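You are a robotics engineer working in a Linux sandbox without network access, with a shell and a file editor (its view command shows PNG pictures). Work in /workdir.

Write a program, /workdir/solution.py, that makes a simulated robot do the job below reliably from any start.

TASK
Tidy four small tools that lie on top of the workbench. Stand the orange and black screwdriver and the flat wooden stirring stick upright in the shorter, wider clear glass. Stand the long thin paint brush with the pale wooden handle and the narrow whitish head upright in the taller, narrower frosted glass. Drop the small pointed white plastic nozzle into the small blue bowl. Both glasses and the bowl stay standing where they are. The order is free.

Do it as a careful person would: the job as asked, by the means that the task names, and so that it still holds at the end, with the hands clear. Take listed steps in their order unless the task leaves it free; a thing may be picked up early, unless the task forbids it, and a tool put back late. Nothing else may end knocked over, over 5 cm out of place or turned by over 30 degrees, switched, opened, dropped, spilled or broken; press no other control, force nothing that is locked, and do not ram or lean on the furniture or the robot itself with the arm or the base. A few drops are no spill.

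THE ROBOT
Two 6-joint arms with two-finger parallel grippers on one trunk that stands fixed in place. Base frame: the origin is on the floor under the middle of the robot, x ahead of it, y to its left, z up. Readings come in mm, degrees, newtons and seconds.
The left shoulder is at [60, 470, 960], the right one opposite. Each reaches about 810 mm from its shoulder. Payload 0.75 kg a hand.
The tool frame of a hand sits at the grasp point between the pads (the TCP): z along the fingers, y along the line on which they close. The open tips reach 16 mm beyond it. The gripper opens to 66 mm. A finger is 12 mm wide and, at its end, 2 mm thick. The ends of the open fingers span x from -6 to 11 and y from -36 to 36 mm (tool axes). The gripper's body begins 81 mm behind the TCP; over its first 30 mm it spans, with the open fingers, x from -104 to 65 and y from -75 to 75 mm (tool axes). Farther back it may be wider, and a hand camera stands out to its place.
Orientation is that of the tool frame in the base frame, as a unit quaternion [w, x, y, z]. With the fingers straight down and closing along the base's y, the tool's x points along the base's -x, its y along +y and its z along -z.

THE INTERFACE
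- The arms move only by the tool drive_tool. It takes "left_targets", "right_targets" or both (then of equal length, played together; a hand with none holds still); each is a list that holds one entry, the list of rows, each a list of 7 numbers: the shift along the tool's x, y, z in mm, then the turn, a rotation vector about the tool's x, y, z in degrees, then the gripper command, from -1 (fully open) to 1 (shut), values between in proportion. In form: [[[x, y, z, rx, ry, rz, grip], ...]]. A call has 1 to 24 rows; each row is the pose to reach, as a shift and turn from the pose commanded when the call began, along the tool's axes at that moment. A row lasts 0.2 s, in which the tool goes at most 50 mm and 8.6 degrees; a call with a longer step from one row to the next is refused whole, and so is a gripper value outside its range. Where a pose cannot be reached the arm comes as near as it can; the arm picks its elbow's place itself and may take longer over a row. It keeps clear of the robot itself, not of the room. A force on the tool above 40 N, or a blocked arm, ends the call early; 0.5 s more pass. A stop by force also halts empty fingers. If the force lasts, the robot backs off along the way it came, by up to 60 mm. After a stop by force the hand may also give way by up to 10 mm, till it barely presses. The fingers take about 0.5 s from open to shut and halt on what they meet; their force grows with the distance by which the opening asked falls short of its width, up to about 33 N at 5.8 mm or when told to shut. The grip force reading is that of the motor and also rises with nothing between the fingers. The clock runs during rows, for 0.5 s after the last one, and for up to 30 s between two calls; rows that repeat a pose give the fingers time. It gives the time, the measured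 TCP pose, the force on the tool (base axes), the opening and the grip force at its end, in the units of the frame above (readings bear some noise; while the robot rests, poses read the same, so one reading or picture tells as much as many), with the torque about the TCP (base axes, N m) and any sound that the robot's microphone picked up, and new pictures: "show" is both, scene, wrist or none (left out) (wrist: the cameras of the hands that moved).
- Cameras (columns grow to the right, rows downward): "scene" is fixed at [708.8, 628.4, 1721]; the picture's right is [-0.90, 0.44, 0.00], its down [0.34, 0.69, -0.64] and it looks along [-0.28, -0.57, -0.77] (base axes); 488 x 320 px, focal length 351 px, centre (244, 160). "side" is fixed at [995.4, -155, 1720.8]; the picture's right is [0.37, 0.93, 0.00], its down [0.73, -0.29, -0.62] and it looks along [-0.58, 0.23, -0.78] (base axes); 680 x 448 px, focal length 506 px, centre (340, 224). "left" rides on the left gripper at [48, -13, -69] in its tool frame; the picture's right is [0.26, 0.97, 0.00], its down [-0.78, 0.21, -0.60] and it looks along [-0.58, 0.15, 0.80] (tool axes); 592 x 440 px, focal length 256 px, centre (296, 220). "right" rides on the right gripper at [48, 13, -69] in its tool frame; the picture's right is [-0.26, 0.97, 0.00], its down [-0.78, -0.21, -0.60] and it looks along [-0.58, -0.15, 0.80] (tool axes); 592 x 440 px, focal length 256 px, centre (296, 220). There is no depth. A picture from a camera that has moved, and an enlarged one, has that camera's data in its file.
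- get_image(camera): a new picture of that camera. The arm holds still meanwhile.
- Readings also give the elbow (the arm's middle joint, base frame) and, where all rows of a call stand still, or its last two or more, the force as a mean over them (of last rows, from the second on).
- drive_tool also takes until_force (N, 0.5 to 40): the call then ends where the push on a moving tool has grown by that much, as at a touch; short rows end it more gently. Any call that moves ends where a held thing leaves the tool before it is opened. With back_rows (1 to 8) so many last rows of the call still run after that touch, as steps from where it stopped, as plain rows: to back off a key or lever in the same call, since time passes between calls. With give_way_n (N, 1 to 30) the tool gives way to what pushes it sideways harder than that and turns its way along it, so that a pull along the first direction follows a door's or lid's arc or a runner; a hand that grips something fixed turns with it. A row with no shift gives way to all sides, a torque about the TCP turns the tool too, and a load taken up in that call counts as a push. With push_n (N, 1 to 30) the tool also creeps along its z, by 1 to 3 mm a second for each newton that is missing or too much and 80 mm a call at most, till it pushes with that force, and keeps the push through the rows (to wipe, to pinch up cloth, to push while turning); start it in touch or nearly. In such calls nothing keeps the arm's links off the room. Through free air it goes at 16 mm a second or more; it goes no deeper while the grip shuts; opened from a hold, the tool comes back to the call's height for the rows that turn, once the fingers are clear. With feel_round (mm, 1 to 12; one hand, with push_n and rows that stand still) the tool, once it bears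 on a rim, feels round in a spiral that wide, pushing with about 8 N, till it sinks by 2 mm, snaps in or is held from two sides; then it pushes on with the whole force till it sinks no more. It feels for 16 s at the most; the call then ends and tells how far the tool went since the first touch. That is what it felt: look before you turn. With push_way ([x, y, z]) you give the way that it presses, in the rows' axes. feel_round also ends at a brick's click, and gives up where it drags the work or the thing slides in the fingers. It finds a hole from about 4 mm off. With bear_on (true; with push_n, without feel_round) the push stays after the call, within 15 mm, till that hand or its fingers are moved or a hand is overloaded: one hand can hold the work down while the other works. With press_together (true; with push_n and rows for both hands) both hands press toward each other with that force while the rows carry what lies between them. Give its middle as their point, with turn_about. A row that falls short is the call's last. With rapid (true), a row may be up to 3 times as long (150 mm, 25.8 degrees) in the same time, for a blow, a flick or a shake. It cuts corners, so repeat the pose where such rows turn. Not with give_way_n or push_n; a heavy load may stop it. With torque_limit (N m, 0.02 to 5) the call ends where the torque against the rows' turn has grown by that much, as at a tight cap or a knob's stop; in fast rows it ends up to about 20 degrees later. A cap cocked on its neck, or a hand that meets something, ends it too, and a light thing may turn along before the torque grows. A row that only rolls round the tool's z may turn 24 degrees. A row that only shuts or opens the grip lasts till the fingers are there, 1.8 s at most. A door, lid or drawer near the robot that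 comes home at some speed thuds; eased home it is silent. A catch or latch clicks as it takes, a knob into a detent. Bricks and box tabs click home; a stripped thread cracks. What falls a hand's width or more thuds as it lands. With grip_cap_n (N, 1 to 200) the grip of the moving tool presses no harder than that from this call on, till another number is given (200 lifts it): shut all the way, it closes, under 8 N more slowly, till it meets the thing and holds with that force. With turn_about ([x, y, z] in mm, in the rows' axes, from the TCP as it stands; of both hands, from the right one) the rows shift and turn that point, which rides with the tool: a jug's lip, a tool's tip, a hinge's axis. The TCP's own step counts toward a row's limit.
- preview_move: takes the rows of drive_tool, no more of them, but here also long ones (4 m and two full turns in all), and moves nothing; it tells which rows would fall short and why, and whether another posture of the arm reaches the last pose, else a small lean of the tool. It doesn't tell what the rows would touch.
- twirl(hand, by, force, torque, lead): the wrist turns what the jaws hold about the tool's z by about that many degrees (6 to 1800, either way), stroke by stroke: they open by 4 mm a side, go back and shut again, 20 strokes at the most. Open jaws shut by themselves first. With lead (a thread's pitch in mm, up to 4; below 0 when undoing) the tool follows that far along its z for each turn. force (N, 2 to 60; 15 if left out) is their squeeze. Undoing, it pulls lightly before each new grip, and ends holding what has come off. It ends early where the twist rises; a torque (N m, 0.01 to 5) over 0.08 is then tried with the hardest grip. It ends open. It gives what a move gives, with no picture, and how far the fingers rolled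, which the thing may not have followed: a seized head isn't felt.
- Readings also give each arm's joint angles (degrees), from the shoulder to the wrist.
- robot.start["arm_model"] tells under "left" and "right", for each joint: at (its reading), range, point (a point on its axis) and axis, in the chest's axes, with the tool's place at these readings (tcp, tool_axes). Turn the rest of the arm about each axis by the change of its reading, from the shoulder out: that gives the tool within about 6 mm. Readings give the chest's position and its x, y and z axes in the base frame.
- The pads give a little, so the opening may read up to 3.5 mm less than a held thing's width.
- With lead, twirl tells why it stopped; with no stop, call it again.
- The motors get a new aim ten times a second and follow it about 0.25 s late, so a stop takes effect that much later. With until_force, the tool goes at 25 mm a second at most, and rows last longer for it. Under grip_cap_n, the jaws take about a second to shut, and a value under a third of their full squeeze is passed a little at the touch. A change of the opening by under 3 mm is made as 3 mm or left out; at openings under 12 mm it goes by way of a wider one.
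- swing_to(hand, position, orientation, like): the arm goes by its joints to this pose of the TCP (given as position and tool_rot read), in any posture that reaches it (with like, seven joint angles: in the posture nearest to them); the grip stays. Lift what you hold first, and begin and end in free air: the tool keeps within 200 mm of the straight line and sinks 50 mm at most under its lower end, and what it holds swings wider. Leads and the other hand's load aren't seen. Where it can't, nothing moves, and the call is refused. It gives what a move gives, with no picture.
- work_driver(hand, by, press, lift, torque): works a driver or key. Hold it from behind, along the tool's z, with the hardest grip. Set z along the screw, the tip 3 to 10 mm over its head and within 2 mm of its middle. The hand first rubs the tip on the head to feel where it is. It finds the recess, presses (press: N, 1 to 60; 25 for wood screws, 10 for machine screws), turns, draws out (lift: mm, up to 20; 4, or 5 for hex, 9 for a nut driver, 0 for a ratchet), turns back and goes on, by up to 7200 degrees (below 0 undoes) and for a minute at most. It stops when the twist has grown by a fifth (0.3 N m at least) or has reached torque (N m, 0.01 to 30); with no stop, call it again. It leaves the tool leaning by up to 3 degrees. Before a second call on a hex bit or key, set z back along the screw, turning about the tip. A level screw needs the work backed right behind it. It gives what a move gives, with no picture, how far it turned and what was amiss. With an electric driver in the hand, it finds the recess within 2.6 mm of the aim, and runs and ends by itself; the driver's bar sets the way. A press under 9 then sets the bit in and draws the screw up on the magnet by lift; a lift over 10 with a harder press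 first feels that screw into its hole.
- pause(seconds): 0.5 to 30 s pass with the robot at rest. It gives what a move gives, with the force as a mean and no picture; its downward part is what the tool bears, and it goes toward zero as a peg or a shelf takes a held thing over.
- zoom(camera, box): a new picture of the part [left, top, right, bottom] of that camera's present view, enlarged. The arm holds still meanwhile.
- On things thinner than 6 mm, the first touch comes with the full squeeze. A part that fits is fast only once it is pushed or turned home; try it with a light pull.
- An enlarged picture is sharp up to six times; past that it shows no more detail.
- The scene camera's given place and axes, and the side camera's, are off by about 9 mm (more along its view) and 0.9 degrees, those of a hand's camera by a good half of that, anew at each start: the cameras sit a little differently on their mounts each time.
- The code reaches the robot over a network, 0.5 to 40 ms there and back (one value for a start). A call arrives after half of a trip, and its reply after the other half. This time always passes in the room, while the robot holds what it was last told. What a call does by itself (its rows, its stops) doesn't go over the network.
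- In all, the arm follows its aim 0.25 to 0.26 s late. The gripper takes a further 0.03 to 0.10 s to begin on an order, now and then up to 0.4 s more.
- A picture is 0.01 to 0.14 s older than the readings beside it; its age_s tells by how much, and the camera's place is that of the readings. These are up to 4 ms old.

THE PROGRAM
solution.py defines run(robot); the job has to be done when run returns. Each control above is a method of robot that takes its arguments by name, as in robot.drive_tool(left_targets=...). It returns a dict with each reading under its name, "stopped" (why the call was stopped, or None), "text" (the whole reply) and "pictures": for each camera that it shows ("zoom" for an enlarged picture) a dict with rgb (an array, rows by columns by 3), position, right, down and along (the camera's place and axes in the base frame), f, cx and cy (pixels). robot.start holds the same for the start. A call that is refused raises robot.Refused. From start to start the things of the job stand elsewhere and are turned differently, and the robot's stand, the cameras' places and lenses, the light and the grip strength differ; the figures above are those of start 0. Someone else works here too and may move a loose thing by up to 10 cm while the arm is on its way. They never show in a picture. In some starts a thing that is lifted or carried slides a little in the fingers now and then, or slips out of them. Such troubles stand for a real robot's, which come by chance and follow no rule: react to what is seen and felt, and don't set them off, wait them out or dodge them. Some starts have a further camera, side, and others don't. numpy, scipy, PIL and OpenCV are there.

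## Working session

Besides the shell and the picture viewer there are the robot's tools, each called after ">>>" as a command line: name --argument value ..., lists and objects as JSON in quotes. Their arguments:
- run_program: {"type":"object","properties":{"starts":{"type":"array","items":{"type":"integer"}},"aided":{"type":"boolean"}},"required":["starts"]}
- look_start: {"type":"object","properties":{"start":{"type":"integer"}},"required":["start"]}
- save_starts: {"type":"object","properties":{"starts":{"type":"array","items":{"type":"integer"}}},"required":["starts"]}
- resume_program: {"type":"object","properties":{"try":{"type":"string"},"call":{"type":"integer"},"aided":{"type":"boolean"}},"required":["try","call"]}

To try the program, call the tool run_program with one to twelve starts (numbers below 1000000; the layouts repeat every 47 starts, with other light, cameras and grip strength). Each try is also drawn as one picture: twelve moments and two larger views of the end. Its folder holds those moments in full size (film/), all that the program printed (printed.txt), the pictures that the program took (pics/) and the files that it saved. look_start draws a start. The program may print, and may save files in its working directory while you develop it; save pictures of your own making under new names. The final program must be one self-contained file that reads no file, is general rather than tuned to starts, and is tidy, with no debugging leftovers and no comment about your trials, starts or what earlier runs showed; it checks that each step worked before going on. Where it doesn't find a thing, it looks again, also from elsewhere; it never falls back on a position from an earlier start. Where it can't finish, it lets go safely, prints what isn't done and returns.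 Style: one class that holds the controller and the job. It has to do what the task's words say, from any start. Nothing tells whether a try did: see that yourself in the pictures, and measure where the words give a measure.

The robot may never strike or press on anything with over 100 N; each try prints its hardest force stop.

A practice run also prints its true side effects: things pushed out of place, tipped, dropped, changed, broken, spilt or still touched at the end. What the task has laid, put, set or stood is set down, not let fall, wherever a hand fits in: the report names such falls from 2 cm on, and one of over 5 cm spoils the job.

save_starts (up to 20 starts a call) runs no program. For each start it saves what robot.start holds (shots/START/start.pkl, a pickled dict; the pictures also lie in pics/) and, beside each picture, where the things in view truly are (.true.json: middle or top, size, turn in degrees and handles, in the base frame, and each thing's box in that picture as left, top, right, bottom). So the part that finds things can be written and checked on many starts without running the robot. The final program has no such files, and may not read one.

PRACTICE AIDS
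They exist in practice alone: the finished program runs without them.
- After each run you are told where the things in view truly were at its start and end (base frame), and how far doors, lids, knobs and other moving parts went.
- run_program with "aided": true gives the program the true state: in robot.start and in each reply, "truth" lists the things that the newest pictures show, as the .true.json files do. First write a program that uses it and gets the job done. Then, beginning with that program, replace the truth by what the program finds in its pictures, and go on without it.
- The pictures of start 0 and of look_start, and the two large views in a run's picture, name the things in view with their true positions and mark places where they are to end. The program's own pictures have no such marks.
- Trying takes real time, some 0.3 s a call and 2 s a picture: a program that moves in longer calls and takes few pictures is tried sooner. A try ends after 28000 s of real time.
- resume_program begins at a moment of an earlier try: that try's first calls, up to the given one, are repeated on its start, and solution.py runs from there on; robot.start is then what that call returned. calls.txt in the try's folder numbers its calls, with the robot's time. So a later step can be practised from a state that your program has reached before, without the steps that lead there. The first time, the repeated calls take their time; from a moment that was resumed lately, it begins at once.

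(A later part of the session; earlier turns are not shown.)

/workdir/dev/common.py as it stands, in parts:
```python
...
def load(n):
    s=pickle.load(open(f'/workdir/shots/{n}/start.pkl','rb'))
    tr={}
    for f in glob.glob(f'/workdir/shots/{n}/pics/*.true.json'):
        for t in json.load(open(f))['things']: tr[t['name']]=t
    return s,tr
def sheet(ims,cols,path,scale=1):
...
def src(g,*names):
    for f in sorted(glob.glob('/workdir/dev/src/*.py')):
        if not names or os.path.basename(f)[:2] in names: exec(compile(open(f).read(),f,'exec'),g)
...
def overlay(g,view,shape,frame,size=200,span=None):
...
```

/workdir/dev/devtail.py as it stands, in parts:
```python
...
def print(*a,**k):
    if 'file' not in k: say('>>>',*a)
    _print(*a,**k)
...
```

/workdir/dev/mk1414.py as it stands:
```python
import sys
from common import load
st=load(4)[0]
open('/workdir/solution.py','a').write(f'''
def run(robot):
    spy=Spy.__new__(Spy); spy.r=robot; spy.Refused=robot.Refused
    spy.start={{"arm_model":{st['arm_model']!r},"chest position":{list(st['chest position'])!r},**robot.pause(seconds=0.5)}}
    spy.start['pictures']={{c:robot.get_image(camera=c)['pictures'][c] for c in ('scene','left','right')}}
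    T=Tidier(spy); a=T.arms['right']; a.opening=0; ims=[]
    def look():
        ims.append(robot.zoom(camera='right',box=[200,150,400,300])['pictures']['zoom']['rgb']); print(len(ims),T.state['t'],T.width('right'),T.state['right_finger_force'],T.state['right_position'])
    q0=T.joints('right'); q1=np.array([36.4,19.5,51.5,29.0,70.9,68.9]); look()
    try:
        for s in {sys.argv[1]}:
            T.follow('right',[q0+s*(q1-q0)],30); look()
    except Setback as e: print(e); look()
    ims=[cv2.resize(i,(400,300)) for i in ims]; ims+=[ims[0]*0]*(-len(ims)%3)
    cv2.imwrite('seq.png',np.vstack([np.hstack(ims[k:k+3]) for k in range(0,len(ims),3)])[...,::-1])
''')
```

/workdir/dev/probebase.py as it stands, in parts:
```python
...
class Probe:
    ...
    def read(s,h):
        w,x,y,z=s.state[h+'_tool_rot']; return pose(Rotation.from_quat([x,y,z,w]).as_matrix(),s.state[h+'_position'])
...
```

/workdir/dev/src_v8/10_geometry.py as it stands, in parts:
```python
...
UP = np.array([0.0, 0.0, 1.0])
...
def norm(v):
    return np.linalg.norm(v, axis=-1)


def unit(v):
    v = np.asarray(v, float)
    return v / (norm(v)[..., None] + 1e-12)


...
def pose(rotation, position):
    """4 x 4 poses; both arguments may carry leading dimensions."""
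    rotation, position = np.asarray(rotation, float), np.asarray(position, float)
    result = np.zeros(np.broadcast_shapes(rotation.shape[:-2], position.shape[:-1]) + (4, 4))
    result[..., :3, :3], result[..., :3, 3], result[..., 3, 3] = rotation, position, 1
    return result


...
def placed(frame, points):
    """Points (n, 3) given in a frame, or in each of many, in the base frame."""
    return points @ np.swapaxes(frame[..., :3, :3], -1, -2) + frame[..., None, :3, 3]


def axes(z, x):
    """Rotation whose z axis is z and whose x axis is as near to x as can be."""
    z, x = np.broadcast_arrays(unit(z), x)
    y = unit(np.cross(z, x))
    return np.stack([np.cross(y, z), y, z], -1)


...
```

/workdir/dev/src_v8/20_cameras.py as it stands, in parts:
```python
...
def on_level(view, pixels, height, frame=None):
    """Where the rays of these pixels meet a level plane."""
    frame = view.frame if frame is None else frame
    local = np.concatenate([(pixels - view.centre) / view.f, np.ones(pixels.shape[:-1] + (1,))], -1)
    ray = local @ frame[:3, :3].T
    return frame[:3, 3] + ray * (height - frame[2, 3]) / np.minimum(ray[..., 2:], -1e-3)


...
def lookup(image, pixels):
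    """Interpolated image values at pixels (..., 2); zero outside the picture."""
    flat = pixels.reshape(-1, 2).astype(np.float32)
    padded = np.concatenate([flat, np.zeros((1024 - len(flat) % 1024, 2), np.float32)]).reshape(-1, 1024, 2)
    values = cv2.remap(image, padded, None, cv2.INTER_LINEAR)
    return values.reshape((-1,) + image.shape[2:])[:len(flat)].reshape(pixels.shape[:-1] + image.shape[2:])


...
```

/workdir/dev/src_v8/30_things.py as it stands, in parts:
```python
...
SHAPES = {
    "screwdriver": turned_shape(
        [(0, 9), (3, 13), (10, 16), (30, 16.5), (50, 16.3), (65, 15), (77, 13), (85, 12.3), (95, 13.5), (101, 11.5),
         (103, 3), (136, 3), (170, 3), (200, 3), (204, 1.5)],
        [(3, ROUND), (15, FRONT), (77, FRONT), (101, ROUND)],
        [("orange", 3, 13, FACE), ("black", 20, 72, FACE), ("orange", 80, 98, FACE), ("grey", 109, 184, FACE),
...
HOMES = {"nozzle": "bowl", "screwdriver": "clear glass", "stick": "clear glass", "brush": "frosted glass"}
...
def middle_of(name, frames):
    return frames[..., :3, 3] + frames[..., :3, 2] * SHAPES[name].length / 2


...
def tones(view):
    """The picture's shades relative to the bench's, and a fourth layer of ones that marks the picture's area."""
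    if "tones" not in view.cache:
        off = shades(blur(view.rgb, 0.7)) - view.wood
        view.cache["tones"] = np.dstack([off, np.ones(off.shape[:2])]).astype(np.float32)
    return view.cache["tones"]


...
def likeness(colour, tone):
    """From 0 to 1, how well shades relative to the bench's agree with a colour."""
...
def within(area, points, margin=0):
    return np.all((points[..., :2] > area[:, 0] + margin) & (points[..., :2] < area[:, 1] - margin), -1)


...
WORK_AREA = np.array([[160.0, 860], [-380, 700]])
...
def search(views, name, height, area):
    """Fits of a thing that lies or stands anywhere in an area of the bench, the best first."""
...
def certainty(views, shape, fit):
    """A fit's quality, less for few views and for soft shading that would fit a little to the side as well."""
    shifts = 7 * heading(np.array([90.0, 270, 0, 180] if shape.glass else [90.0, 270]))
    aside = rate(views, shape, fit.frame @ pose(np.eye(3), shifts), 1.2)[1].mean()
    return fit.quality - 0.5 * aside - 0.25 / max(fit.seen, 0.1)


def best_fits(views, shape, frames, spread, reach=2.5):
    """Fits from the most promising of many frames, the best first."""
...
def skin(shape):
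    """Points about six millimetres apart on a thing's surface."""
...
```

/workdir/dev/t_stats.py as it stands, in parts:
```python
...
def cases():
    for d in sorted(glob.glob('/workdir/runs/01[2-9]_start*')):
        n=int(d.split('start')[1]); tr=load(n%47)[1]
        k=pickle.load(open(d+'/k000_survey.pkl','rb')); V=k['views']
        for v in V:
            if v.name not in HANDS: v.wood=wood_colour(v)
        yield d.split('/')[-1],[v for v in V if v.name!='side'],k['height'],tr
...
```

```bash
cd /workdir/dev; cat > t_sl2.py <<'E'
import glob,re,numpy as np
Z=[];rows=[]
for f in sorted(glob.glob('../runs/0*/dev.log')):
    if not 15<=int(f.split('/')[2][:3])<=25: continue
    name=None;put=False;pend=None;loads=0
    for l in open(f):
        if 'PICK' in l: name=l.split('PICK ')[1].strip(); put=False
        if 'PUT' in l: put=True
        m=re.search(r'settle (\w+) (\d+) \[([^\]]*)\] \[([^\]]*)\]',l)
        if m and put: pend=(np.array(m[3].split(),float),np.array(m[4].split(),float))
        m=re.search(r' load (\w+) (\d+) \w+ q ([\d. -]+) d \[([^\]]*)\] \[([^\]]*)\] foot \[([^\]]*)\]',l)
        if m and put and pend:
            ft=np.array(m[6].split(),float); rows.append((f.split('/')[2],name,pend[0][2],pend[1][2],ft[2],float(m[4].split()[2]))); pend=None
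for n in('nozzle','screwdriver','stick','brush'):
    r=[x for x in rows if x[1]==n and x[4]<(100 if n!='nozzle' else 60)]
    print(n,len(r),'first z off pct',np.percentile([x[2] for x in r],[50,90,99]).round(1),'top',[(x[0],x[2],x[4]) for x in sorted(r,key=lambda x:-x[2])[:4]],'dz top',sorted(x[5] for x in r)[-5:])
E
python t_sl2.py; grep -c . /dev/null; grep -l "meets something\|off its way" ../runs/0*/dev.log; grep -n "looking again\|find nozzle" ../runs/025_start1420/dev.log | cut -c1-200;  grep -n ">>>\|find brush\|has_moved nozzle\|find bowl" ../runs/025_start1427/dev.log | cut -c1-200
```

```text
nozzle 5 first z off pct [-1.5  1.4  1.5] top [('015_start62', np.float64(1.5), np.float64(58.0)), ('023_start1175', np.float64(1.3), np.float64(46.0)), ('024_start1182', np.float64(-1.5), np.float64(47.0)), ('025_start1427', np.float64(-2.1), np.float64(53.0))] dz top [-1.0, -1.0, 0.0, 0.0, 0.0]
screwdriver 140 first z off pct [1.  3.5 6.3] top [('021_start956', np.float64(6.8), np.float64(33.0)), ('020_start956', np.float64(6.3), np.float64(30.0)), ('025_start1431', np.float64(6.2), np.float64(72.0)), ('015_start63', np.float64(5.9), np.float64(82.0))] dz top [2.0, 2.0, 2.0, 3.0, 5.0]
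stick 145 first z off pct [0.9 3.6 7.9] top [('024_start1182', np.float64(20.4), np.float64(98.0)), ('024_start1182', np.float64(8.4), np.float64(97.0)), ('019_start949', np.float64(7.2), np.float64(72.0)), ('021_start956', np.float64(6.7), np.float64(29.0))] dz top [4.0, 19.0, 23.0, 27.0, 34.0]
brush 152 first z off pct [0.4 3.  5. ] top [('018_start95', np.float64(5.5), np.float64(82.0)), ('015_start63', np.float64(5.1), np.float64(27.0)), ('018_start104', np.float64(4.9), np.float64(81.0)), ('015_start62', np.float64(4.5), np.float64(27.0))] dz top [2.0, 2.0, 2.0, 2.0, 3.0]
0
../runs/013_start0/dev.log
../runs/014_start16/dev.log
../runs/016_start27/dev.log
../runs/016_start35/dev.log
18:[28 t20 c37] find nozzle False  1 q0.37/s9.2 q0.49/s8.1 q0.56/s7.4 q0.53/s7.9 q0.37/s9.2 q0.49/s8.1   true [494.0, -107.0, 887.0] tilt 1 z [879.0, 895.0]
19:[28 t20 c37] >>> looking again for nozzle
24:[32 t57 c43] find nozzle False  2 q0.56/s10.5 q0.37/s10.3 q0.54/s10.7 q0.56/s7.4 q0.56/s10.5 q0.37/s10.3   true [494.0, -107.0, 887.0] tilt 1 z [879.0, 895.0]
25:[32 t57 c43] >>> looking again for nozzle
30:[36 t69 c45] find nozzle True   q0.53/s13.3 q0.62/s10.1 q0.53/s13.1 q0.39/s12.7 err [5. 2. 0.] tilt 94 true [494.0, -107.0, 887.0] tilt 1 z [879.0, 895.0]
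84:[111 t146 c55] find nozzle True done 10 q0.14/s5.3 q0.59/s5.1 q0.49/s5.0 q0.43/s5.1 q0.51/s5.2 err [11.  2.  7.] tilt 84 true [598.0, -112.0, 889.0] tilt 119 z [874.0, 904.0]
150:[193 t221 c68] find nozzle True done 22 q0.59/s4.2 q0.67/s4.2 q0.47/s4.2 q0.48/s4.2 q0.28/s4.2 err [7. 4. 5.] tilt 92 true [598.0, -112.0, 889.0] tilt 119 z [874.0, 904.0]
219:[294 t302 c83] find nozzle True done 34 q0.60/s4.2 q0.59/s4.2 q0.44/s4.2 q0.29/s4.2 q0.45/s4.2 err [7. 4. 4.] tilt 93 true [598.0, -112.0, 889.0] tilt 119 z [874.0, 904.0]
282:[381 t386 c103] find nozzle True done 46 q0.61/s4.2 err [7. 4. 4.] tilt 93 true [598.0, -112.0, 889.0] tilt 119 z [874.0, 904.0]
12:[24 t20 c11] find bowl True   q0.81/s5.5 q0.78/s5.5 q0.81/s5.4 q0.78/s5.6 err [ 6. -1. -2.] tilt 0 true [685.0, -193.0, 902.0] tilt 0 z [880.0, 924.0]
15:[24 t20 c25] find brush True   q0.69/s4.2 q0.68/s4.2 q0.68/s4.2 q0.68/s4.2 err [3. 4. 0.] tilt 75 true [456.0, 311.0, 922.0] tilt 74 z [870.0, 974.0]
26:[30 t56 c34]   has_moved nozzle False 2 q0.65/s4.3 [ 0.5  0.8 -0. ] 3
29:[34 t58 c35]   has_moved nozzle True 3 q0.08/s3.3 q-0.10/s1.5 [ 0.7  1.7 -0.1] 3
30:[34 t58 c35] >>> the nozzle has been moved
37:[49 t73 c36] find bowl True   q0.76/s3.1 err [ 6. -0. -1.] tilt 0 true [685.0, -193.0, 902.0] tilt 0 z [880.0, 924.0]
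40:[49 t73 c37] find brush True   q0.69/s3.0 err [ 4.  3. -1.] tilt 75 true [456.0, 311.0, 922.0] tilt 74 z [870.0, 974.0]
63:[69 t101 c42] >>> the left hand was stopped: stopped in row 5 (left hand): the held thing left the tool; the commanded pose is now the measured one
71:[85 t118 c43] find bowl True   q0.77/s3.4 err [ 6. -0. -1.] tilt 0 true [685.0, -193.0, 902.0] tilt 0 z [880.0, 924.0]
74:[85 t118 c43] find brush True   q0.69/s2.9 err [4. 3. 0.] tilt 74 true [456.0, 311.0, 922.0] tilt 74 z [870.0, 974.0]
138:[168 t215 c77] find bowl True   q0.80/s2.4 err [ 6. -1. -2.] tilt 0 true [685.0, -193.0, 902.0] tilt 0 z [880.0, 924.0]
141:[168 t215 c81] find brush True done 17 q0.22/s2.9 q0.33/s2.9 q0.38/s2.9 q0.38/s2.9 q0.38/s2.9 q0.21/s3.0 err [2. 3. 0.] tilt 10 true [608.0, 227.0, 1027.0] tilt 9 z [885.0, 1170.0]
199:[249 t300 c96] find bowl True   q0.71/s3.1 err [ 6. -0. -2.] tilt 0 true [685.0, -193.0, 902.0] tilt 0 z [880.0, 924.0]
202:[249 t300 c99] find brush True done 26 q0.20/s2.8 q0.33/s2.7 q0.34/s2.7 q0.33/s2.7 q0.34/s2.7 q0.33/s2.7 err [4. 2. 2.] tilt 9 true [608.0, 227.0, 1027.0] tilt 9 z [885.0, 1170.0]
217:[258 t320 c103]   has_moved nozzle True 29 q0.51/s2.3 q0.53/s1.5 [-0.1  0.2 -0.1] 3
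218:[258 t320 c103] >>> the nozzle has been moved
225:[273 t333 c105] find bowl True   q0.73/s3.1 err [ 6. -1. -2.] tilt 0 true [685.0, -193.0, 902.0] tilt 0 z [880.0, 924.0]
228:[273 t333 c116] find brush False  30 q0.29/s1.6 q0.23/s2.1 q0.27/s2.3 q0.24/s2.3 q0.29/s1.6 q0.23/s2.1   true [608.0, 227.0, 1027.0] tilt 9 z [885.0, 1170.0]
232:[273 t333 c116] >>> looking again for brush
237:[277 t350 c122] find brush True done 32 q0.37/s4.8 q0.37/s4.8 q0.38/s4.8 q0.37/s4.8 q0.21/s4.8 q0.37/s4.8 err [4. 2. 0.] tilt 9 true [608.0, 227.0, 1027.0] tilt 9 z [885.0, 1170.0]
249:[286 t369 c124]   has_moved nozzle True 34 q0.51/s2.4 q0.53/s1.5 [ 0.1 -0.2 -0.1] 3
250:[286 t369 c124] >>> the nozzle has been moved
257:[301 t383 c125] find bowl True   q0.72/s3.1 err [ 6. -0. -2.] tilt 0 true [685.0, -193.0, 902.0] tilt 0 z [880.0, 924.0]
260:[301 t383 c129] find brush True done 35 q0.29/s3.0 q0.29/s3.0 q0.29/s3.0 q0.18/s2.8 q0.29/s3.0 q0.27/s3.1 err [ 5.  2. -0.] tilt 8 true [608.0, 227.0, 1027.0] tilt 9 z [885.0, 1170.0]
274:[310 t400 c131]   has_moved nozzle False 38 q0.69/s2.8 [-0.2 -0.2 -0.2] 3
327:[401 t470 c141] find bowl True   q0.72/s3.1 err [ 6. -1. -2.] tilt 0 true [685.0, -193.0, 902.0] tilt 0 z [880.0, 924.0]
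330:[401 t470 c145] find brush True done 47 q0.35/s2.7 q0.35/s2.7 q0.36/s2.7 q0.20/s2.7 q0.36/s2.7 q0.35/s2.7 err [ 4.  2. -0.] tilt 9 true [608.0, 227.0, 1027.0] tilt 9 z [885.0, 1170.0]
342:[409 t488 c146]   has_moved nozzle False 50 q0.60/s2.2 [ 1.4 -1.5  0.3] 2
346:[416 t493 c146]   has_moved nozzle False 51 q0.55/s1.9 [ 1.4 -1.5  0.1] 2
381:[469 t542 c150] find bowl True   q0.74/s3.1 err [ 2. -1. -2.] tilt 0 true [696.0, -195.0, 902.0] tilt 0 z [880.0, 924.0]
384:[469 t542 c154] find brush True done 56 q0.20/s2.7 q0.34/s2.7 q0.35/s2.8 q0.34/s2.7 q0.20/s2.7 q0.34/s2.7 err [4. 2. 2.] tilt 8 true [608.0, 227.0, 1027.0] tilt 9 z [885.0, 1170.0]
390:[471 t554 c155] >>> the nozzle is in the bowl
391:[471 t554 c155] >>> the screwdriver is in the clear glass
392:[471 t554 c155] >>> the stick is in the clear glass
393:[471 t554 c155] >>> the brush is in the frosted glass
```

View /workdir/runs/025_start1427/v029_moved_nozzl.jpg

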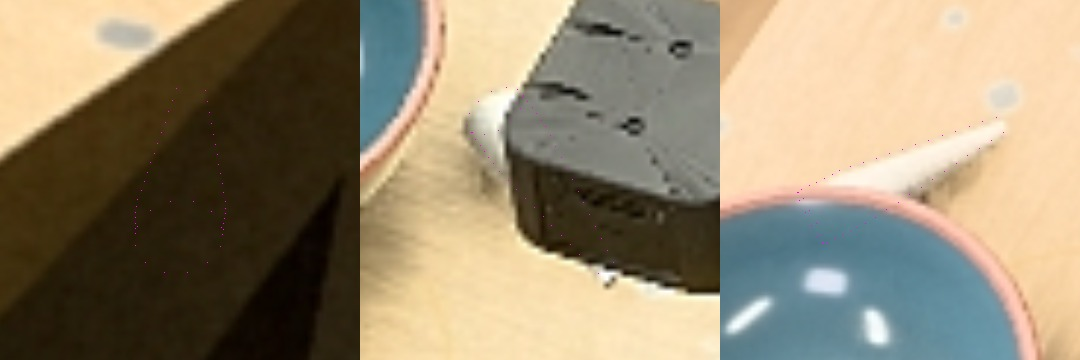

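View /workdir/runs/025_start1420/v001_find_nozzl.jpg

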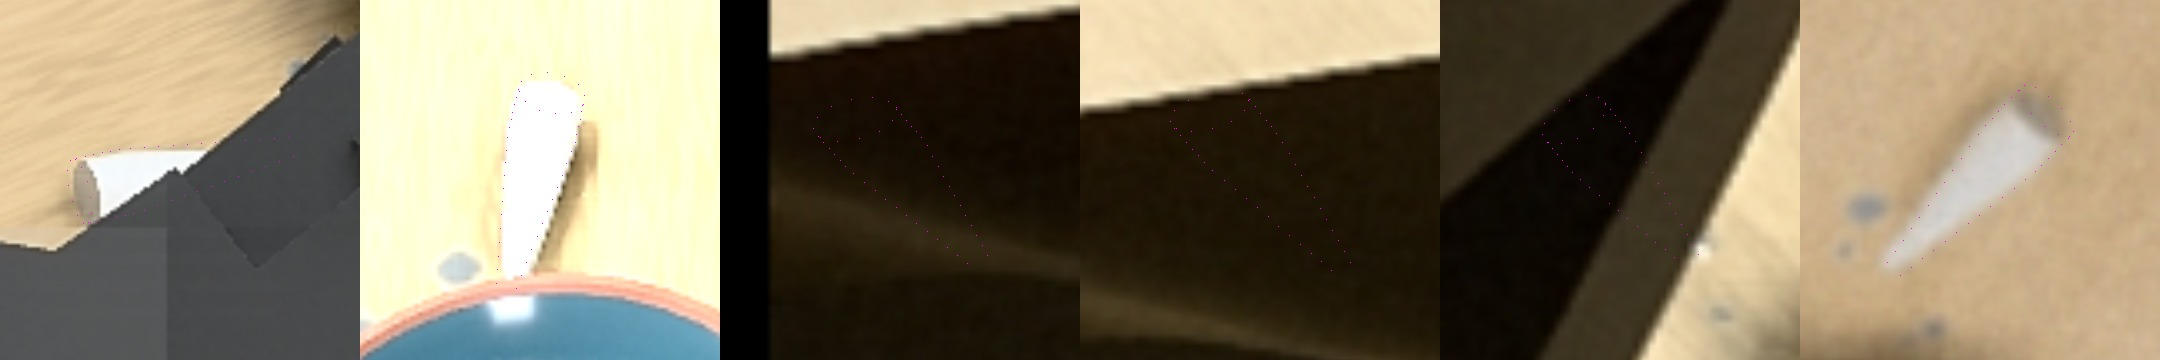

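```bash
cd /workdir; sed -n '333,376p' runs/025_start1427/dev.log | grep -v "align" | cut -c1-200; grep "find nozzle\|plan nozzle" runs/025_start1427/dev.log | cut -c1-200 | head -8
```

```text
[401 t470 c145] find nozzle True   q0.66/s5.1 err [ 2. -1. -2.] tilt 93 true [598.0, -215.0, 887.0] tilt 1 z [879.0, 895.0]
[402 t479 c145]   travel left [ 250.  470. 1200.] q [  0.  -25.2  86.7   0.  118.5   0. ] free 65
[403 t482 c145]   travel right [ 250. -470. 1200.] q [ -0.  -25.2  86.7   0.  118.5  -0. ] free 65
[403 t482 c145] plan nozzle ('right', np.float64(15.8), 'at', array([ 9.3,  0. , 20.3]), 'z', [-0.71, -0.0, -0.71], 'x', [-0.7, 0.0, 0.7], False, array([0., 0., 0.]))
[403 t482 c145] PICK nozzle
[404 t486 c146]   travel right [ 555.5 -178.2  953.2] q [ 45.1  39.3  63.4 -49.   73.5  89.5] free 54
[407 t488 c146]   settle right 2 [-0.9 -1.8 -4.9] [ 0.  -0.7 -1.7] 0.2 F [-14.6 -15.9  -1.7] trim [ 0.   0.  -1.2  0.2  0.2 -0.3]
[409 t488 c146]   has_moved bowl False  q0.78/s1.9 [-0.  0. -0.] 2
[409 t488 c146]   has_moved nozzle False 50 q0.60/s2.2 [ 1.4 -1.5  0.3] 2
[409 t488 c146]   has_moved clear glass False  q0.60/s1.4 [-0.3  0.  -0. ] 2
[414 t493 c146]   settle right 4 [1.  1.5 1.6] [-0.  -0.4  1.5] 0.1 F [-17.9 -16.1   0.6] trim [ 0.1 -0.1 -0.9  0.1  0.3 -0.3]
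[416 t493 c146]   has_moved nozzle False 51 q0.55/s1.9 [ 1.4 -1.5  0.1] 2
[417 t494 c146]   grip right 40 -> 39.9 0.0 tcp [ 586.7 -206.6  918.7]
[420 t497 c146]   settle right 2 [0.2 3.2 3.1] [ 0.6 -1.2  0.9] 0.6 F [-0.6 -1.   3.7] trim [ 0.  -0.1 -0.4 -0.2  0.4  0.2]
[421 t500 c146]   grip right 0 -> 15.2 12.7 tcp [ 608.7 -223.6  895.2]
[424 t502 c146]   load True 52 ic q 0.22 d [0. 0. 0.] [ 0. -0. -0.] foot [-119.   -3.   67.] err [  1. -12.  -2.] w15.2
[424 t502 c146] PUT
[425 t506 c146]   travel left [ 436.1   60.2 1095.5] q [ 47.2  23.3  54.8   0.8  75.3 -13.1] free 65
[429 t506 c147]   has_moved bowl False  q0.75/s2.6 [ 6.9 -2.1  0. ] 3
[430 t510 c147]   travel right [ 694.4 -183.2  992.4] q [ 30.2  46.1  44.7 -29.6  46.7  45.2] free 58
[432 t512 c147]   settle right 1 [ 0.4  1.7 -3.7] [ 0.2 -0.5 -0.5] 0.4 F [-6.7 -2.9 -8.4] trim [-0.1 -0.2  0.   0.2  0.1  0. ]
[436 t512 c147]   has_moved bowl False  q0.68/s2.5 [1.9 1.9 0.1] 3
[436 t512 c147]   load True 53 ice q 0.32 d [ 0. -0.  0.] [-0. -0.  0.] foot [ 15.   5. 108.] err [ 7. -9.  1.] w14.6
[440 t516 c147]   settle right 3 [ 0.5 -3.4 -2.1] [-1.1  1.9 -3.6] 0.6 F [29.5 17.8 -2. ] trim [ 0.1 -0.3 -0.2 -0.1  0.2  0.1]
[444 t516 c148]   has_moved bowl False  q0.62/s2.3 [-1.2 -3.9 -0. ] 3
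[444 t516 c148]   load True 54 ice q 0.37 d [0. 0. 0.] [-0. -0. -0.] foot [17. 13. 53.] err [ 7. -9.  1.] w14.6
[446 t518 c148]   settle right 1 [ 0.3  0.7 -3.6] [-0.3 -1.5 -1.2] 0.5 F [-1.3 -0.8 -8.4] trim [-0.1 -0.6 -0.3  0.4  0.3 -0.1]
[450 t518 c149]   has_moved bowl False  q0.62/s2.2 [-0.7  3.4 -0.1] 3
[450 t518 c149]   load True 55 ice q 0.33 d [-0.  0.  0.] [ 0. -0. -0.] foot [17.  2. 55.] err [  7. -10.   1.] w14.6
[452 t521 c149]   settle right 1 [ 0.  -1.2  4.3] [ 0.1 -0.3  0.3] 0.0 F [-23.8 -14.6   0.6] trim [-0.1 -0.1 -0.5  0.5  0.3 -0.2]
[453 t524 c149]   grip right 40 -> 39.6 0.1 tcp [ 694.3 -189.1  921.1]
[455 t530 c149]   travel right [ 250. -470. 1200.] q [ -0.  -25.2  86.7   0.  118.5  -0. ] free 65
[456 t531 c149]   grip right 66.0 -> 65.7 0.1 tcp [ 251.7 -473.9 1196.9]
[457 t534 c149]   travel left [ 250.  470. 1200.] q [  0.  -25.2  86.7   0.  118.5   0. ] free 65
[24 t20 c33] find nozzle True   q0.89/s7.1 q0.59/s7.1 q0.47/s8.1 q0.49/s7.4 err [ 3. -1. -1.] tilt 94 true [543.0, -238.0, 887.0] tilt 1 z [879.0, 895.0]
[24 t20 c34] plan nozzle ('right', np.float64(2.8), 'at', array([ 9.9,  0. , 13.7]), 'z', [-0.97, -0.0, -0.26], 'x', [0.3, 0.0, -1.0], False, array([0., 0., 0.]))
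[49 t73 c38] find nozzle True   q-0.07/s5.2 q0.67/s5.2 q0.51/s5.2 q0.46/s5.2 q0.40/s4.1 err [ 3. -2. -1.] tilt 92 true [598.0, -215.0, 887.0] tilt 1 z [879.0, 895.0]
[51 t82 c38] plan nozzle ('right', np.float64(15.8), 'at', array([ 8.5,  0. , 19.5]), 'z', [-0.71, -0.0, -0.71], 'x', [-0.7, 0.0, 0.7], False, array([0., 0., 0.]))
[85 t118 c45] find nozzle True   q0.62/s4.2 err [ 3. -1. -0.] tilt 92 true [598.0, -215.0, 887.0] tilt 1 z [879.0, 895.0]
[87 t128 c45] plan nozzle ('right', np.float64(17.2), 'at', array([ 8.2,  0. , 19.2]), 'z', [-0.71, -0.0, -0.71], 'x', [-0.7, 0.0, 0.7], False, array([0., 0., 0.]))
[168 t215 c82] find nozzle True   q0.76/s4.2 err [ 3. -1. -1.] tilt 92 true [598.0, -215.0, 887.0] tilt 1 z [879.0, 895.0]
[170 t227 c83] plan nozzle ('right', np.float64(17.8), 'at', array([ 9.1,  0. , 20.1]), 'z', [-0.71, -0.0, -0.71], 'x', [-0.7, 0.0, 0.7], False, array([0., 0., 0.]))
```

```bash
cd /workdir/dev; cp /tmp/solution_dev_v8.py ../solution.py; sed -e "s/(q1-q0)\],30)/(q1-q0)],7)/" mk1414.py > mk1414d.py; python mk1414d.py "(0.4,0.55,0.65,0.75,0.85,1.0,1.3)"
```

```text
(no output)
```

>>> resume_program --try "025_start1414" --call 215 --aided true

```text
start 1414: the program ran to its end; ended at 226 s after 13 calls; force stops 0; side effects: none; picture: runs/030_start1414/film.png
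truly, at the start (base frame, mm): sash brush middle [459.0, 310.0, 922.0], turned -178.0 degrees; frosted glass middle [569.0, 239.0, 938.0], turned 2.0 degrees; cross screwdriver middle [474.0, 127.0, 895.0], turned -153.0 degrees; drinking glass middle [636.0, 13.0, 929.0], turned 12.0 degrees; stirring stick middle [475.0, -63.0, 882.0], turned 0.0 degrees; cartridge nozzle middle [562.0, -115.0, 887.0], turned -165.0 degrees; small bowl middle [734.0, -149.0, 902.0], turned 77.0 degrees; cordless driver bit middle [420.0, 362.0, 908.0], turned to -0.5 degrees (shut 0.0, open 360.0); cordless driver direction switch middle [546.0, 348.0, 907.0], slid to 0.0 (shut 0.0, open 14.0)
truly, at the end (base frame, mm): sash brush middle [460.0, 310.0, 922.0], turned -178.0 degrees; frosted glass middle [569.0, 239.0, 938.0], turned 2.0 degrees; cross screwdriver middle [635.0, 20.0, 993.0], turned 137.0 degrees; drinking glass middle [636.0, 13.0, 929.0], turned 12.0 degrees; stirring stick middle [307.0, 42.0, 883.0], turned 7.0 degrees; cartridge nozzle middle [728.0, -152.0, 892.0], turned -172.0 degrees; small bowl middle [734.0, -149.0, 902.0], turned 77.0 degrees; cordless driver bit middle [420.0, 362.0, 908.0], turned to -0.5 degrees (shut 0.0, open 360.0); cordless driver direction switch middle [546.0, 348.0, 907.0], slid to 0.0 (shut 0.0, open 14.0); cordless driver middle [509.0, 435.0, 909.0], turned -170.0 degrees; cordless driver trigger middle [497.0, 426.0, 909.0], slid to -0.0 (shut 0.0, open 8.0)
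truly, parts that move: cordless driver bit turns from 0 (shut) to 360 (open) degrees: -0.5 at the start, -0.5 to -0.5 on the way, -0.5 at the end; cordless driver direction switch slides from 0 (shut) to 14 (open) mm: 0 at the start, 0 to 0 on the way, 0 at the end; cordless driver trigger slides from 0 (shut) to 8 (open) mm: -0 at the start, -0 to -0 on the way, -0 at the end
1 216.1 22.8 32.8 [425.0, -67.4, 988.5]
2 220.9 22.8 32.8 [436.6, -61.1, 1077.3]
3 223.2 22.8 33.2 [441.0, -61.0, 1106.0]
4 225.2 24.2 0.1 [443.2, -62.4, 1126.7]
the right hand was stopped: stopped in row 1 (right hand): the held thing left the tool; the commanded pose is now the measured one
5 226.1 0.0 23.3 [443.5, -62.4, 1128.0]
```

```bash
cd /workdir/dev; cp /tmp/solution_dev_v8.py ../solution.py
python -c "
import cv2; print(cv2.__version__); print(cv2.createLineSegmentDetector())"; ls ../runs/025_start1414/k*find* | head -40 | xargs -n1 basename | tr '\n' ' '; sed -n 1,75p src/20_cameras.py; sed -n 1,100p src/10_geometry.py
```

```text
4.12.0
< cv2.LineSegmentDetector 0x7f979ee58c10>
k007_find.pkl k019_find.pkl k025_find.pkl k027_find.pkl k028_find.pkl k029_find.pkl k030_find.pkl k031_find.pkl k032_find.pkl k033_find.pkl k034_find.pkl k043_find.pkl k045_find.pkl k047_find.pkl k048_find.pkl k049_find.pkl k050_find.pkl k051_find.pkl k052_find.pkl k053_find.pkl k054_find.pkl k057_find.pkl k059_find.pkl k060_find.pkl k061_find.pkl k062_find.pkl k063_find.pkl k064_find.pkl k065_find.pkl k066_find.pkl k069_find.pkl k071_find.pkl k072_find.pkl k073_find.pkl k074_find.pkl k075_find.pkl k076_find.pkl k077_find.pkl k078_find.pkl 

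# ---------------------------------------------------------------- cameras, aligned on the bench's grain

MAP_CORNER, MAP_SHAPE = np.array([150.0, -400.0]), (800, 1050)  # top view of the bench, 1 mm a pixel
PATCH = 40


def view_of(name, picture, frame=None):
    """A picture with its camera's pose (columns: right, down, along): as the robot gives it, and as believed."""
    rotation = Rotation.from_matrix(np.column_stack([picture["right"], picture["down"], picture["along"]]))
    given = pose(rotation.as_matrix(), picture["position"])
    view = Record(name=name, rgb=np.asarray(picture["rgb"]), given=given, frame=given if frame is None else frame,
                  f=picture["f"], centre=np.array([picture["cx"], picture["cy"]]) - 0.5, cache={})
    view.wood = wood_colour(view)
    return view


def project(view, points, frame=None):
    """Pixels and depths of points in the base frame."""
    frame = view.frame if frame is None else frame
    local = (points - frame[:3, 3]) @ frame[:3, :3]
    return local[..., :2] / np.maximum(local[..., 2:], 1) * view.f + view.centre, local[..., 2]


def on_level(view, pixels, height, frame=None):
    """Where the rays of these pixels meet a level plane."""
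    frame = view.frame if frame is None else frame
    local = np.concatenate([(pixels - view.centre) / view.f, np.ones(pixels.shape[:-1] + (1,))], -1)
    ray = local @ frame[:3, :3].T
    return frame[:3, 3] + ray * (height - frame[2, 3]) / np.minimum(ray[..., 2:], -1e-3)


def inside(view, pixels, margin=0):
    rows, columns = view.rgb.shape[:2]
    return np.all((pixels >= margin) & (pixels <= np.array([columns, rows]) - 1 - margin), -1)


def lookup(image, pixels):
    """Interpolated image values at pixels (..., 2); zero outside the picture."""
    flat = pixels.reshape(-1, 2).astype(np.float32)
    padded = np.concatenate([flat, np.zeros((1024 - len(flat) % 1024, 2), np.float32)]).reshape(-1, 1024, 2)
    values = cv2.remap(image, padded, None, cv2.INTER_LINEAR)
    return values.reshape((-1,) + image.shape[2:])[:len(flat)].reshape(pixels.shape[:-1] + image.shape[2:])


def blur(image, sigma):
    return cv2.GaussianBlur(image, (0, 0), sigma)


def map_points(cells, height):
    """Base-frame points of map cells (row, column)."""
    cells = np.asarray(cells, float)
    return np.concatenate([cells + MAP_CORNER, np.full(cells.shape[:-1] + (1,), height)], -1)


def shades(rgb):
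    """Logarithmic lightness, yellowness and redness."""
    r, g, b = np.moveaxis(np.log(np.asarray(rgb, np.float32) + 8), -1, 0)
    return np.stack([(r + g + b) / 3, (r + g) / 2 - b, r - g], -1)


def wood_colour(view):
    """The bench's shade in this picture: the commonest light, yellowish one where the bench may be."""
    cells = np.mgrid[150:MAP_SHAPE[0]:8, 150:MAP_SHAPE[1] - 100:8].reshape(2, -1).T
    pixels, depth = project(view, map_points(cells, BENCH_HEIGHT))
    seen = shades(lookup(view.rgb, pixels[inside(view, pixels) & (depth > 20)]))
    seen = seen[(seen[:, 0] > 4.5) & (seen[:, 1] > 0.15) & (seen[:, 1] < 0.8) & (seen[:, 2] > 0.02)]
    if len(seen) < 20:
        return np.array([5.2, 0.4, 0.16], np.float32)
    return np.median(seen[seen[:, 0] >= np.percentile(seen[:, 0], 30)], 0)


def top_view(view, height):
    """The bench's fine grain and paint spots from above, with a weight that is zero where hidden."""
"""Puts four small tools on a workbench away: three upright into two glasses, and a nozzle into a bowl.

The cameras' views are aligned on the bench's grain, which also shows how far each soft arm is from its readings.
Things are found by fitting their shapes and colours to these views. One hand carries a tool while the other one
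watches it go in, and after every step the whole bench is looked over anew. Lengths are in mm, angles in degrees.
"""
from contextlib import suppress
from itertools import product
from types import SimpleNamespace as Record

import cv2
import numpy as np
from scipy.optimize import least_squares
from scipy.spatial import cKDTree
from scipy.spatial.transform import Rotation

UP = np.array([0.0, 0.0, 1.0])
HANDS = ("left", "right")
BENCH_HEIGHT = 880.0  # nominal; refined from the pictures
FULL_OPENING = 66.0
TIP_REACH = 16.0  # of the fingertips beyond the grasp point
JOINTS = [0, 1, 3, 4, 5, 6]  # the third of the seven listed joints does not move
POINTING_AHEAD = np.array([[0.0, 0.0, 1.0], [0.0, 1.0, 0.0], [-1.0, 0.0, 0.0]])


# ---------------------------------------------------------------- poses and arms

def norm(v):
    return np.linalg.norm(v, axis=-1)


def unit(v):
    v = np.asarray(v, float)
    return v / (norm(v)[..., None] + 1e-12)


def heading(degrees):
    """Level unit vectors at these angles from the base's x."""
    a = np.radians(degrees)
    return np.stack([np.cos(a), np.sin(a), np.zeros_like(a)], -1)


def ring(centre, radius):
    return centre + radius * heading(np.arange(0.0, 360, 90))


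def turn(vector):
    """Rotation matrices of rotation vectors in degrees."""
    return Rotation.from_rotvec(vector, degrees=True).as_matrix()


def turn_of(matrix):
    return Rotation.from_matrix(matrix).as_rotvec(degrees=True)


def pose(rotation, position):
    """4 x 4 poses; both arguments may carry leading dimensions."""
    rotation, position = np.asarray(rotation, float), np.asarray(position, float)
    result = np.zeros(np.broadcast_shapes(rotation.shape[:-2], position.shape[:-1]) + (4, 4))
    result[..., :3, :3], result[..., :3, 3], result[..., 3, 3] = rotation, position, 1
    return result


def shifted(frame, shift):
    return pose(frame[..., :3, :3], frame[..., :3, 3] + shift)


def backed(tool, distance):
    """Tool poses drawn back along the fingers."""
    return shifted(tool, -np.asarray(distance)[..., None] * tool[..., :3, 2])


def placed(frame, points):
    """Points (n, 3) given in a frame, or in each of many, in the base frame."""
    return points @ np.swapaxes(frame[..., :3, :3], -1, -2) + frame[..., None, :3, 3]


def axes(z, x):
    """Rotation whose z axis is z and whose x axis is as near to x as can be."""
    z, x = np.broadcast_arrays(unit(z), x)
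    y = unit(np.cross(z, x))
    return np.stack([np.cross(y, z), y, z], -1)


def gap(a, b):
    """Distance and angle between two poses."""
    return norm(b[:3, 3] - a[:3, 3]), norm(turn_of(a[:3, :3].T @ b[:3, :3]))


def between(a, b, fractions):
    """Poses on the straight way from a to b."""
    fractions = np.asarray(fractions, float)[:, None]
    rotation = a[:3, :3] @ turn(fractions * turn_of(a[:3, :3].T @ b[:3, :3]))
    return pose(rotation, a[:3, 3] + fractions * (b[:3, 3] - a[:3, 3]))


def other_hand(hand):
    return HANDS[hand == HANDS[0]]
```

```bash
cd /workdir/dev; cat > new_ts.py <<'E'
from itertools import combinations
def straight_edges(view, height):
    """Sight lines (n, 2, 3) to the ends of the longest straight edges that have pale wood on a side."""
    found = cv2.createLineSegmentDetector().detect(cv2.cvtColor(np.uint8(view.rgb), cv2.COLOR_RGB2GRAY))[0]
    ends = np.zeros((1, 2, 2)) if found is None else found.reshape(-1, 2, 2)
    spots, across = on_level(view, ends, height), unit(ends[:, 0] - ends[:, 1])[:, ::-1] * [4, -4]
    sides = lookup(tones(view), ends.mean(1) + np.array([across, -across]))
    length = norm(spots[:, 0] - spots[:, 1])
    wanted = (likeness("wood", sides) * (sides[..., 0] > -0.4)).max(0) * within(WORK_AREA, spots, -120).all(1) * (length < 330)
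    return unit(spots[np.argsort(-length * wanted)[:60]] - view.frame[:3, 3])


def tilted_strips(views, shape, height, area):
    """Frames of a flat strip in any attitude, with an end over the area, along the edges that two views share."""
    edges = [np.zeros((0, 2, 3))]
    for (eye, rays), (other_eye, other_rays) in combinations([(view.frame[:3, 3], straight_edges(view, height)) for view in views], 2):
        normals = np.cross(other_rays[:, 0], other_rays[:, 1])
        reach = normals @ (other_eye - eye) / (rays @ normals.T + 1e-9)
        ends = np.moveaxis(eye + reach[..., None] * rays[:, :, None], 1, 2)
        sight = unit(ends.mean(2) - other_eye)
        shared = np.einsum("nmi,mki->nmk", sight, other_rays).min(-1) > (other_rays[:, 0] * other_rays[:, 1]).sum(-1)
        edges.append(ends[shared & np.all(np.abs(ends[..., 2] - height - 30) < 85, -1)])
    edges = np.concatenate(edges)
    edges = np.concatenate([edges, edges[:, ::-1]])
    frames = pose(axes(edges[:, 1] - edges[:, 0], UP), edges[:, 0])
    frames = np.concatenate([frames @ pose(np.eye(3), (-shape.thickness / 2, y, -z)) for y in (-12, 12) for z in (0, 40, 80)])
    tips = placed(frames, np.outer([0, shape.length], UP))
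    low=tips[...,2].min(1)-height
    return frames[within(area, tips, 25).any(1) & (low < 12) & (low>-70) & (np.abs(frames[:, 2, 2]) < 0.5)]
E
cat > t_ts.py <<'E'
import sys,time
from common import *
src(globals()); exec(open('new_ts.py').read())
for f in sys.argv[1:]:
    d=pickle.load(open(f,'rb')); V=d['views']; sh=SHAPES['stick']; t=time.time()
    W=V[:2]+V[2:][-4:]
    fr=tilted_strips(W,sh,d['height'],d['area']); t1=time.time()-t
    fits=best_fits(V,sh,fr,(1.5,1.5,8,3,3,20))
    print(f[-24:],len(V),len(fr),'%.1f %.1f'%(t1,time.time()-t),d['area'].ravel(),d['truth']['stirring stick']['centre'])
    for x in fits: print('    q%.2f s%.1f c%.2f'%(x.quality,x.seen,certainty(V,sh,x)),middle_of('stick',x.frame),x.frame[:3,2].round(2).tolist(),x.frame[:3,0].round(2).tolist())
sheet([overlay(globals(),v,sh,fits[0].frame,300) for v in V[:8]],4,'/tmp/a.png')
E
OMP_NUM_THREADS=1 python t_ts.py ../runs/025_start1414/k0{45,34,29,27,25}_find.pkl
```

```text
_start1414/k045_find.pkl 4 928 0.4 1.5 [ 300.  856. -284.  696.] [249.0, 10.0, 870.0]
    q0.75 s2.1 c0.58 [251.4   8.7 869.7] [-0.96, 0.12, -0.24] [-0.24, -0.02, 0.97]
    q0.75 s2.1 c0.58 [251.5   8.7 869.7] [-0.96, 0.12, -0.24] [-0.24, -0.01, 0.97]
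    q0.75 s2.1 c0.59 [251.4   8.7 869.7] [0.96, -0.12, 0.24] [-0.24, -0.02, 0.97]
    q0.75 s2.1 c0.59 [251.4   8.7 869.7] [0.96, -0.12, 0.24] [-0.24, -0.02, 0.97]
_start1414/k034_find.pkl 20 2874 0.4 6.3 [ 300.  856. -284.  696.] [250.0, 10.0, 870.0]
    q0.72 s6.8 c0.59 [252.2   8.4 869.8] [-0.96, 0.12, -0.24] [-0.24, -0.02, 0.97]
    q0.71 s6.8 c0.58 [252.6   8.2 869.2] [0.96, -0.12, 0.25] [-0.25, 0.0, 0.97]
    q0.59 s9.0 c0.37 [465.2 307.6 921.1] [0.0, -0.97, -0.26] [0.22, -0.25, 0.94]
    q0.59 s9.0 c0.37 [465.1 307.6 921.3] [-0.0, 0.97, 0.26] [0.22, -0.25, 0.94]
_start1414/k029_find.pkl 10 2384 0.3 3.1 [ 300.  856. -284.  696.] [250.0, 10.0, 870.0]
    q0.72 s3.3 c0.56 [252.5   8.5 870.3] [-0.96, 0.12, -0.24] [-0.24, -0.01, 0.97]
    q0.71 s3.3 c0.56 [252.5   8.5 870.3] [0.96, -0.12, 0.24] [-0.24, -0.01, 0.97]
    q0.56 s3.8 c0.25 [850.2 416.2 845.4] [0.99, -0.06, -0.12] [0.13, 0.19, 0.97]
    q0.55 s3.7 c0.24 [860.8 413.7 842.7] [0.99, -0.07, -0.13] [0.14, 0.11, 0.98]
_start1414/k027_find.pkl 6 2559 0.4 2.0 [ 300.  856. -284.  696.] [250.0, 10.0, 870.0]
    q0.73 s2.4 c0.58 [252.6   8.6 870.2] [-0.96, 0.12, -0.24] [-0.24, -0.0, 0.97]
    q0.73 s2.4 c0.59 [252.6   8.6 870.2] [0.96, -0.12, 0.24] [-0.24, -0.01, 0.97]
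    q0.54 s2.8 c0.22 [857.9 335.8 877.6] [0.98, -0.18, -0.05] [0.04, -0.04, 1.0]
    q0.53 s2.9 c0.22 [836.8 340.4 878.9] [0.98, -0.17, -0.07] [0.07, -0.03, 1.0]
_start1414/k025_find.pkl 4 1250 0.3 1.4 [ 300.  856. -284.  696.] [250.0, 10.0, 870.0]
    q0.75 s2.1 c0.59 [252.5   8.6 870.2] [-0.96, 0.12, -0.24] [-0.24, -0.01, 0.97]
    q0.75 s2.1 c0.59 [252.6   8.6 870.2] [-0.96, 0.12, -0.24] [-0.24, -0.01, 0.97]
    q0.75 s2.1 c0.59 [252.5   8.6 870.2] [0.96, -0.12, 0.24] [-0.24, -0.01, 0.97]
    q0.75 s2.1 c0.59 [252.5   8.6 870.2] [0.96, -0.12, 0.24] [-0.24, -0.01, 0.97]
```

```bash
cd /workdir/dev; cat > t_ts2.py <<'E'
import sys,time,glob
from common import *
src(globals()); exec(open('new_ts.py').read())
sh=SHAPES['stick']
runs=sorted(r for r in glob.glob('../runs/0*') if r.split('/')[2][:3] in('016','017','019','020','025'))[int(sys.argv[1])::2]
for r in runs:
    fs=sorted(glob.glob(r+'/k*_find.pkl'))
    for f in fs[:1]+fs[-1:]:
        d=pickle.load(open(f,'rb')); V=d['views']; tc=d['truth'].get('stirring stick',{}).get('centre')
        if tc is None: continue
        fits=best_fits(V,sh,tilted_strips(V[:2]+V[2:][-4:],sh,d['height'],d['area']),(1.5,1.5,8,3,3,20))
        pos=[];neg=[]
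        for x in fits:
            m=middle_of('stick',x.frame); c=certainty(V,sh,x)
            if any(norm(placed(F,skin(SHAPES[k]))-m).min()<10 for k,F in d['things'].items() if k in HOMES and k!='stick'): continue
            (pos if norm(m-tc)<25 else neg).append((round(c,2),round(x.quality,2),m.round().tolist()))
        print(f[8:-9],len(V),'up' if tc[2]>950 else 'flat','POS',max(pos,default=(0,))[0],'NEG',*max(neg,default=(0,)),tc if neg and max(neg)[0]>.3 else '',flush=True)
E
(OMP_NUM_THREADS=1 python t_ts2.py 0 > /tmp/o0 &  OMP_NUM_THREADS=1 python t_ts2.py 1 > /tmp/o1; wait); cat /tmp/o0 /tmp/o1 | awk '{print}' > /tmp/o; wc -l /tmp/o; echo flat POS; grep flat /tmp/o | awk '{printf "%s ",$5}'; echo; sort -k7 -n -r /tmp/o | head -14
```

```text
88 /tmp/o
flat POS
0.59 0.59 0.55 0.52 0.65 0.58 0.48 0.61 0.6 0.5 0.58 0.49 0.47 0.5 0.58 0.53 0.5 0.61 0.54 0.62 0.57 0.57 0.57 0.63 0.62 0.61 0.59 0.6 0.6 0.65 0.66 0.5 0.5 0.57 0.53 0.56 0.57 0.57 0.54 0.49 0.64 0.57 0.47 0.6 0.58 0.54 
017_start75/k007 4 flat POS 0.65 NEG 0.42 0.55 [409.0, 22.0, 882.0] [397.0, -42.0, 882.0]
016_start32/k037 4 up POS 0 NEG 0.34 0.52 [689.0, -245.0, 877.0] [422.0, 65.0, 1028.0]
025_start1444/k038 4 up POS 0 NEG 0.31 0.63 [741.0, 213.0, 896.0] [340.0, 68.0, 1029.0]
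025_start1427/k059 4 up POS 0 NEG 0.31 0.49 [298.0, 357.0, 887.0] [548.0, -16.0, 1030.0]
016_start30/k036 4 up POS 0 NEG 0.31 0.51 [436.0, 644.0, 857.0] [460.0, 14.0, 1030.0]
017_start80/k040 4 up POS 0 NEG 0.29 0.47 [756.0, 81.0, 891.0] 
017_start75/k048 4 up POS 0 NEG 0.29 0.45 [795.0, 79.0, 883.0] 
016_start33/k049 4 up POS 0 NEG 0.29 0.49 [727.0, 91.0, 901.0] 
017_start69/k042 4 up POS 0 NEG 0.28 0.55 [855.0, 180.0, 883.0] 
020_start966/k041 3 up POS 0 NEG 0.27 0.73 [882.0, 166.0, 841.0] 
017_start27/k046 4 up POS 0 NEG 0.27 0.48 [769.0, 244.0, 863.0] 
016_start34/k036 4 up POS 0 NEG 0.27 0.62 [764.0, 213.0, 893.0] 
025_start1436/k038 3 up POS 0 NEG 0.26 0.57 [819.0, 238.0, 871.0] 
025_start1431/k037 4 up POS 0 NEG 0.26 0.51 [811.0, 225.0, 884.0] 
```

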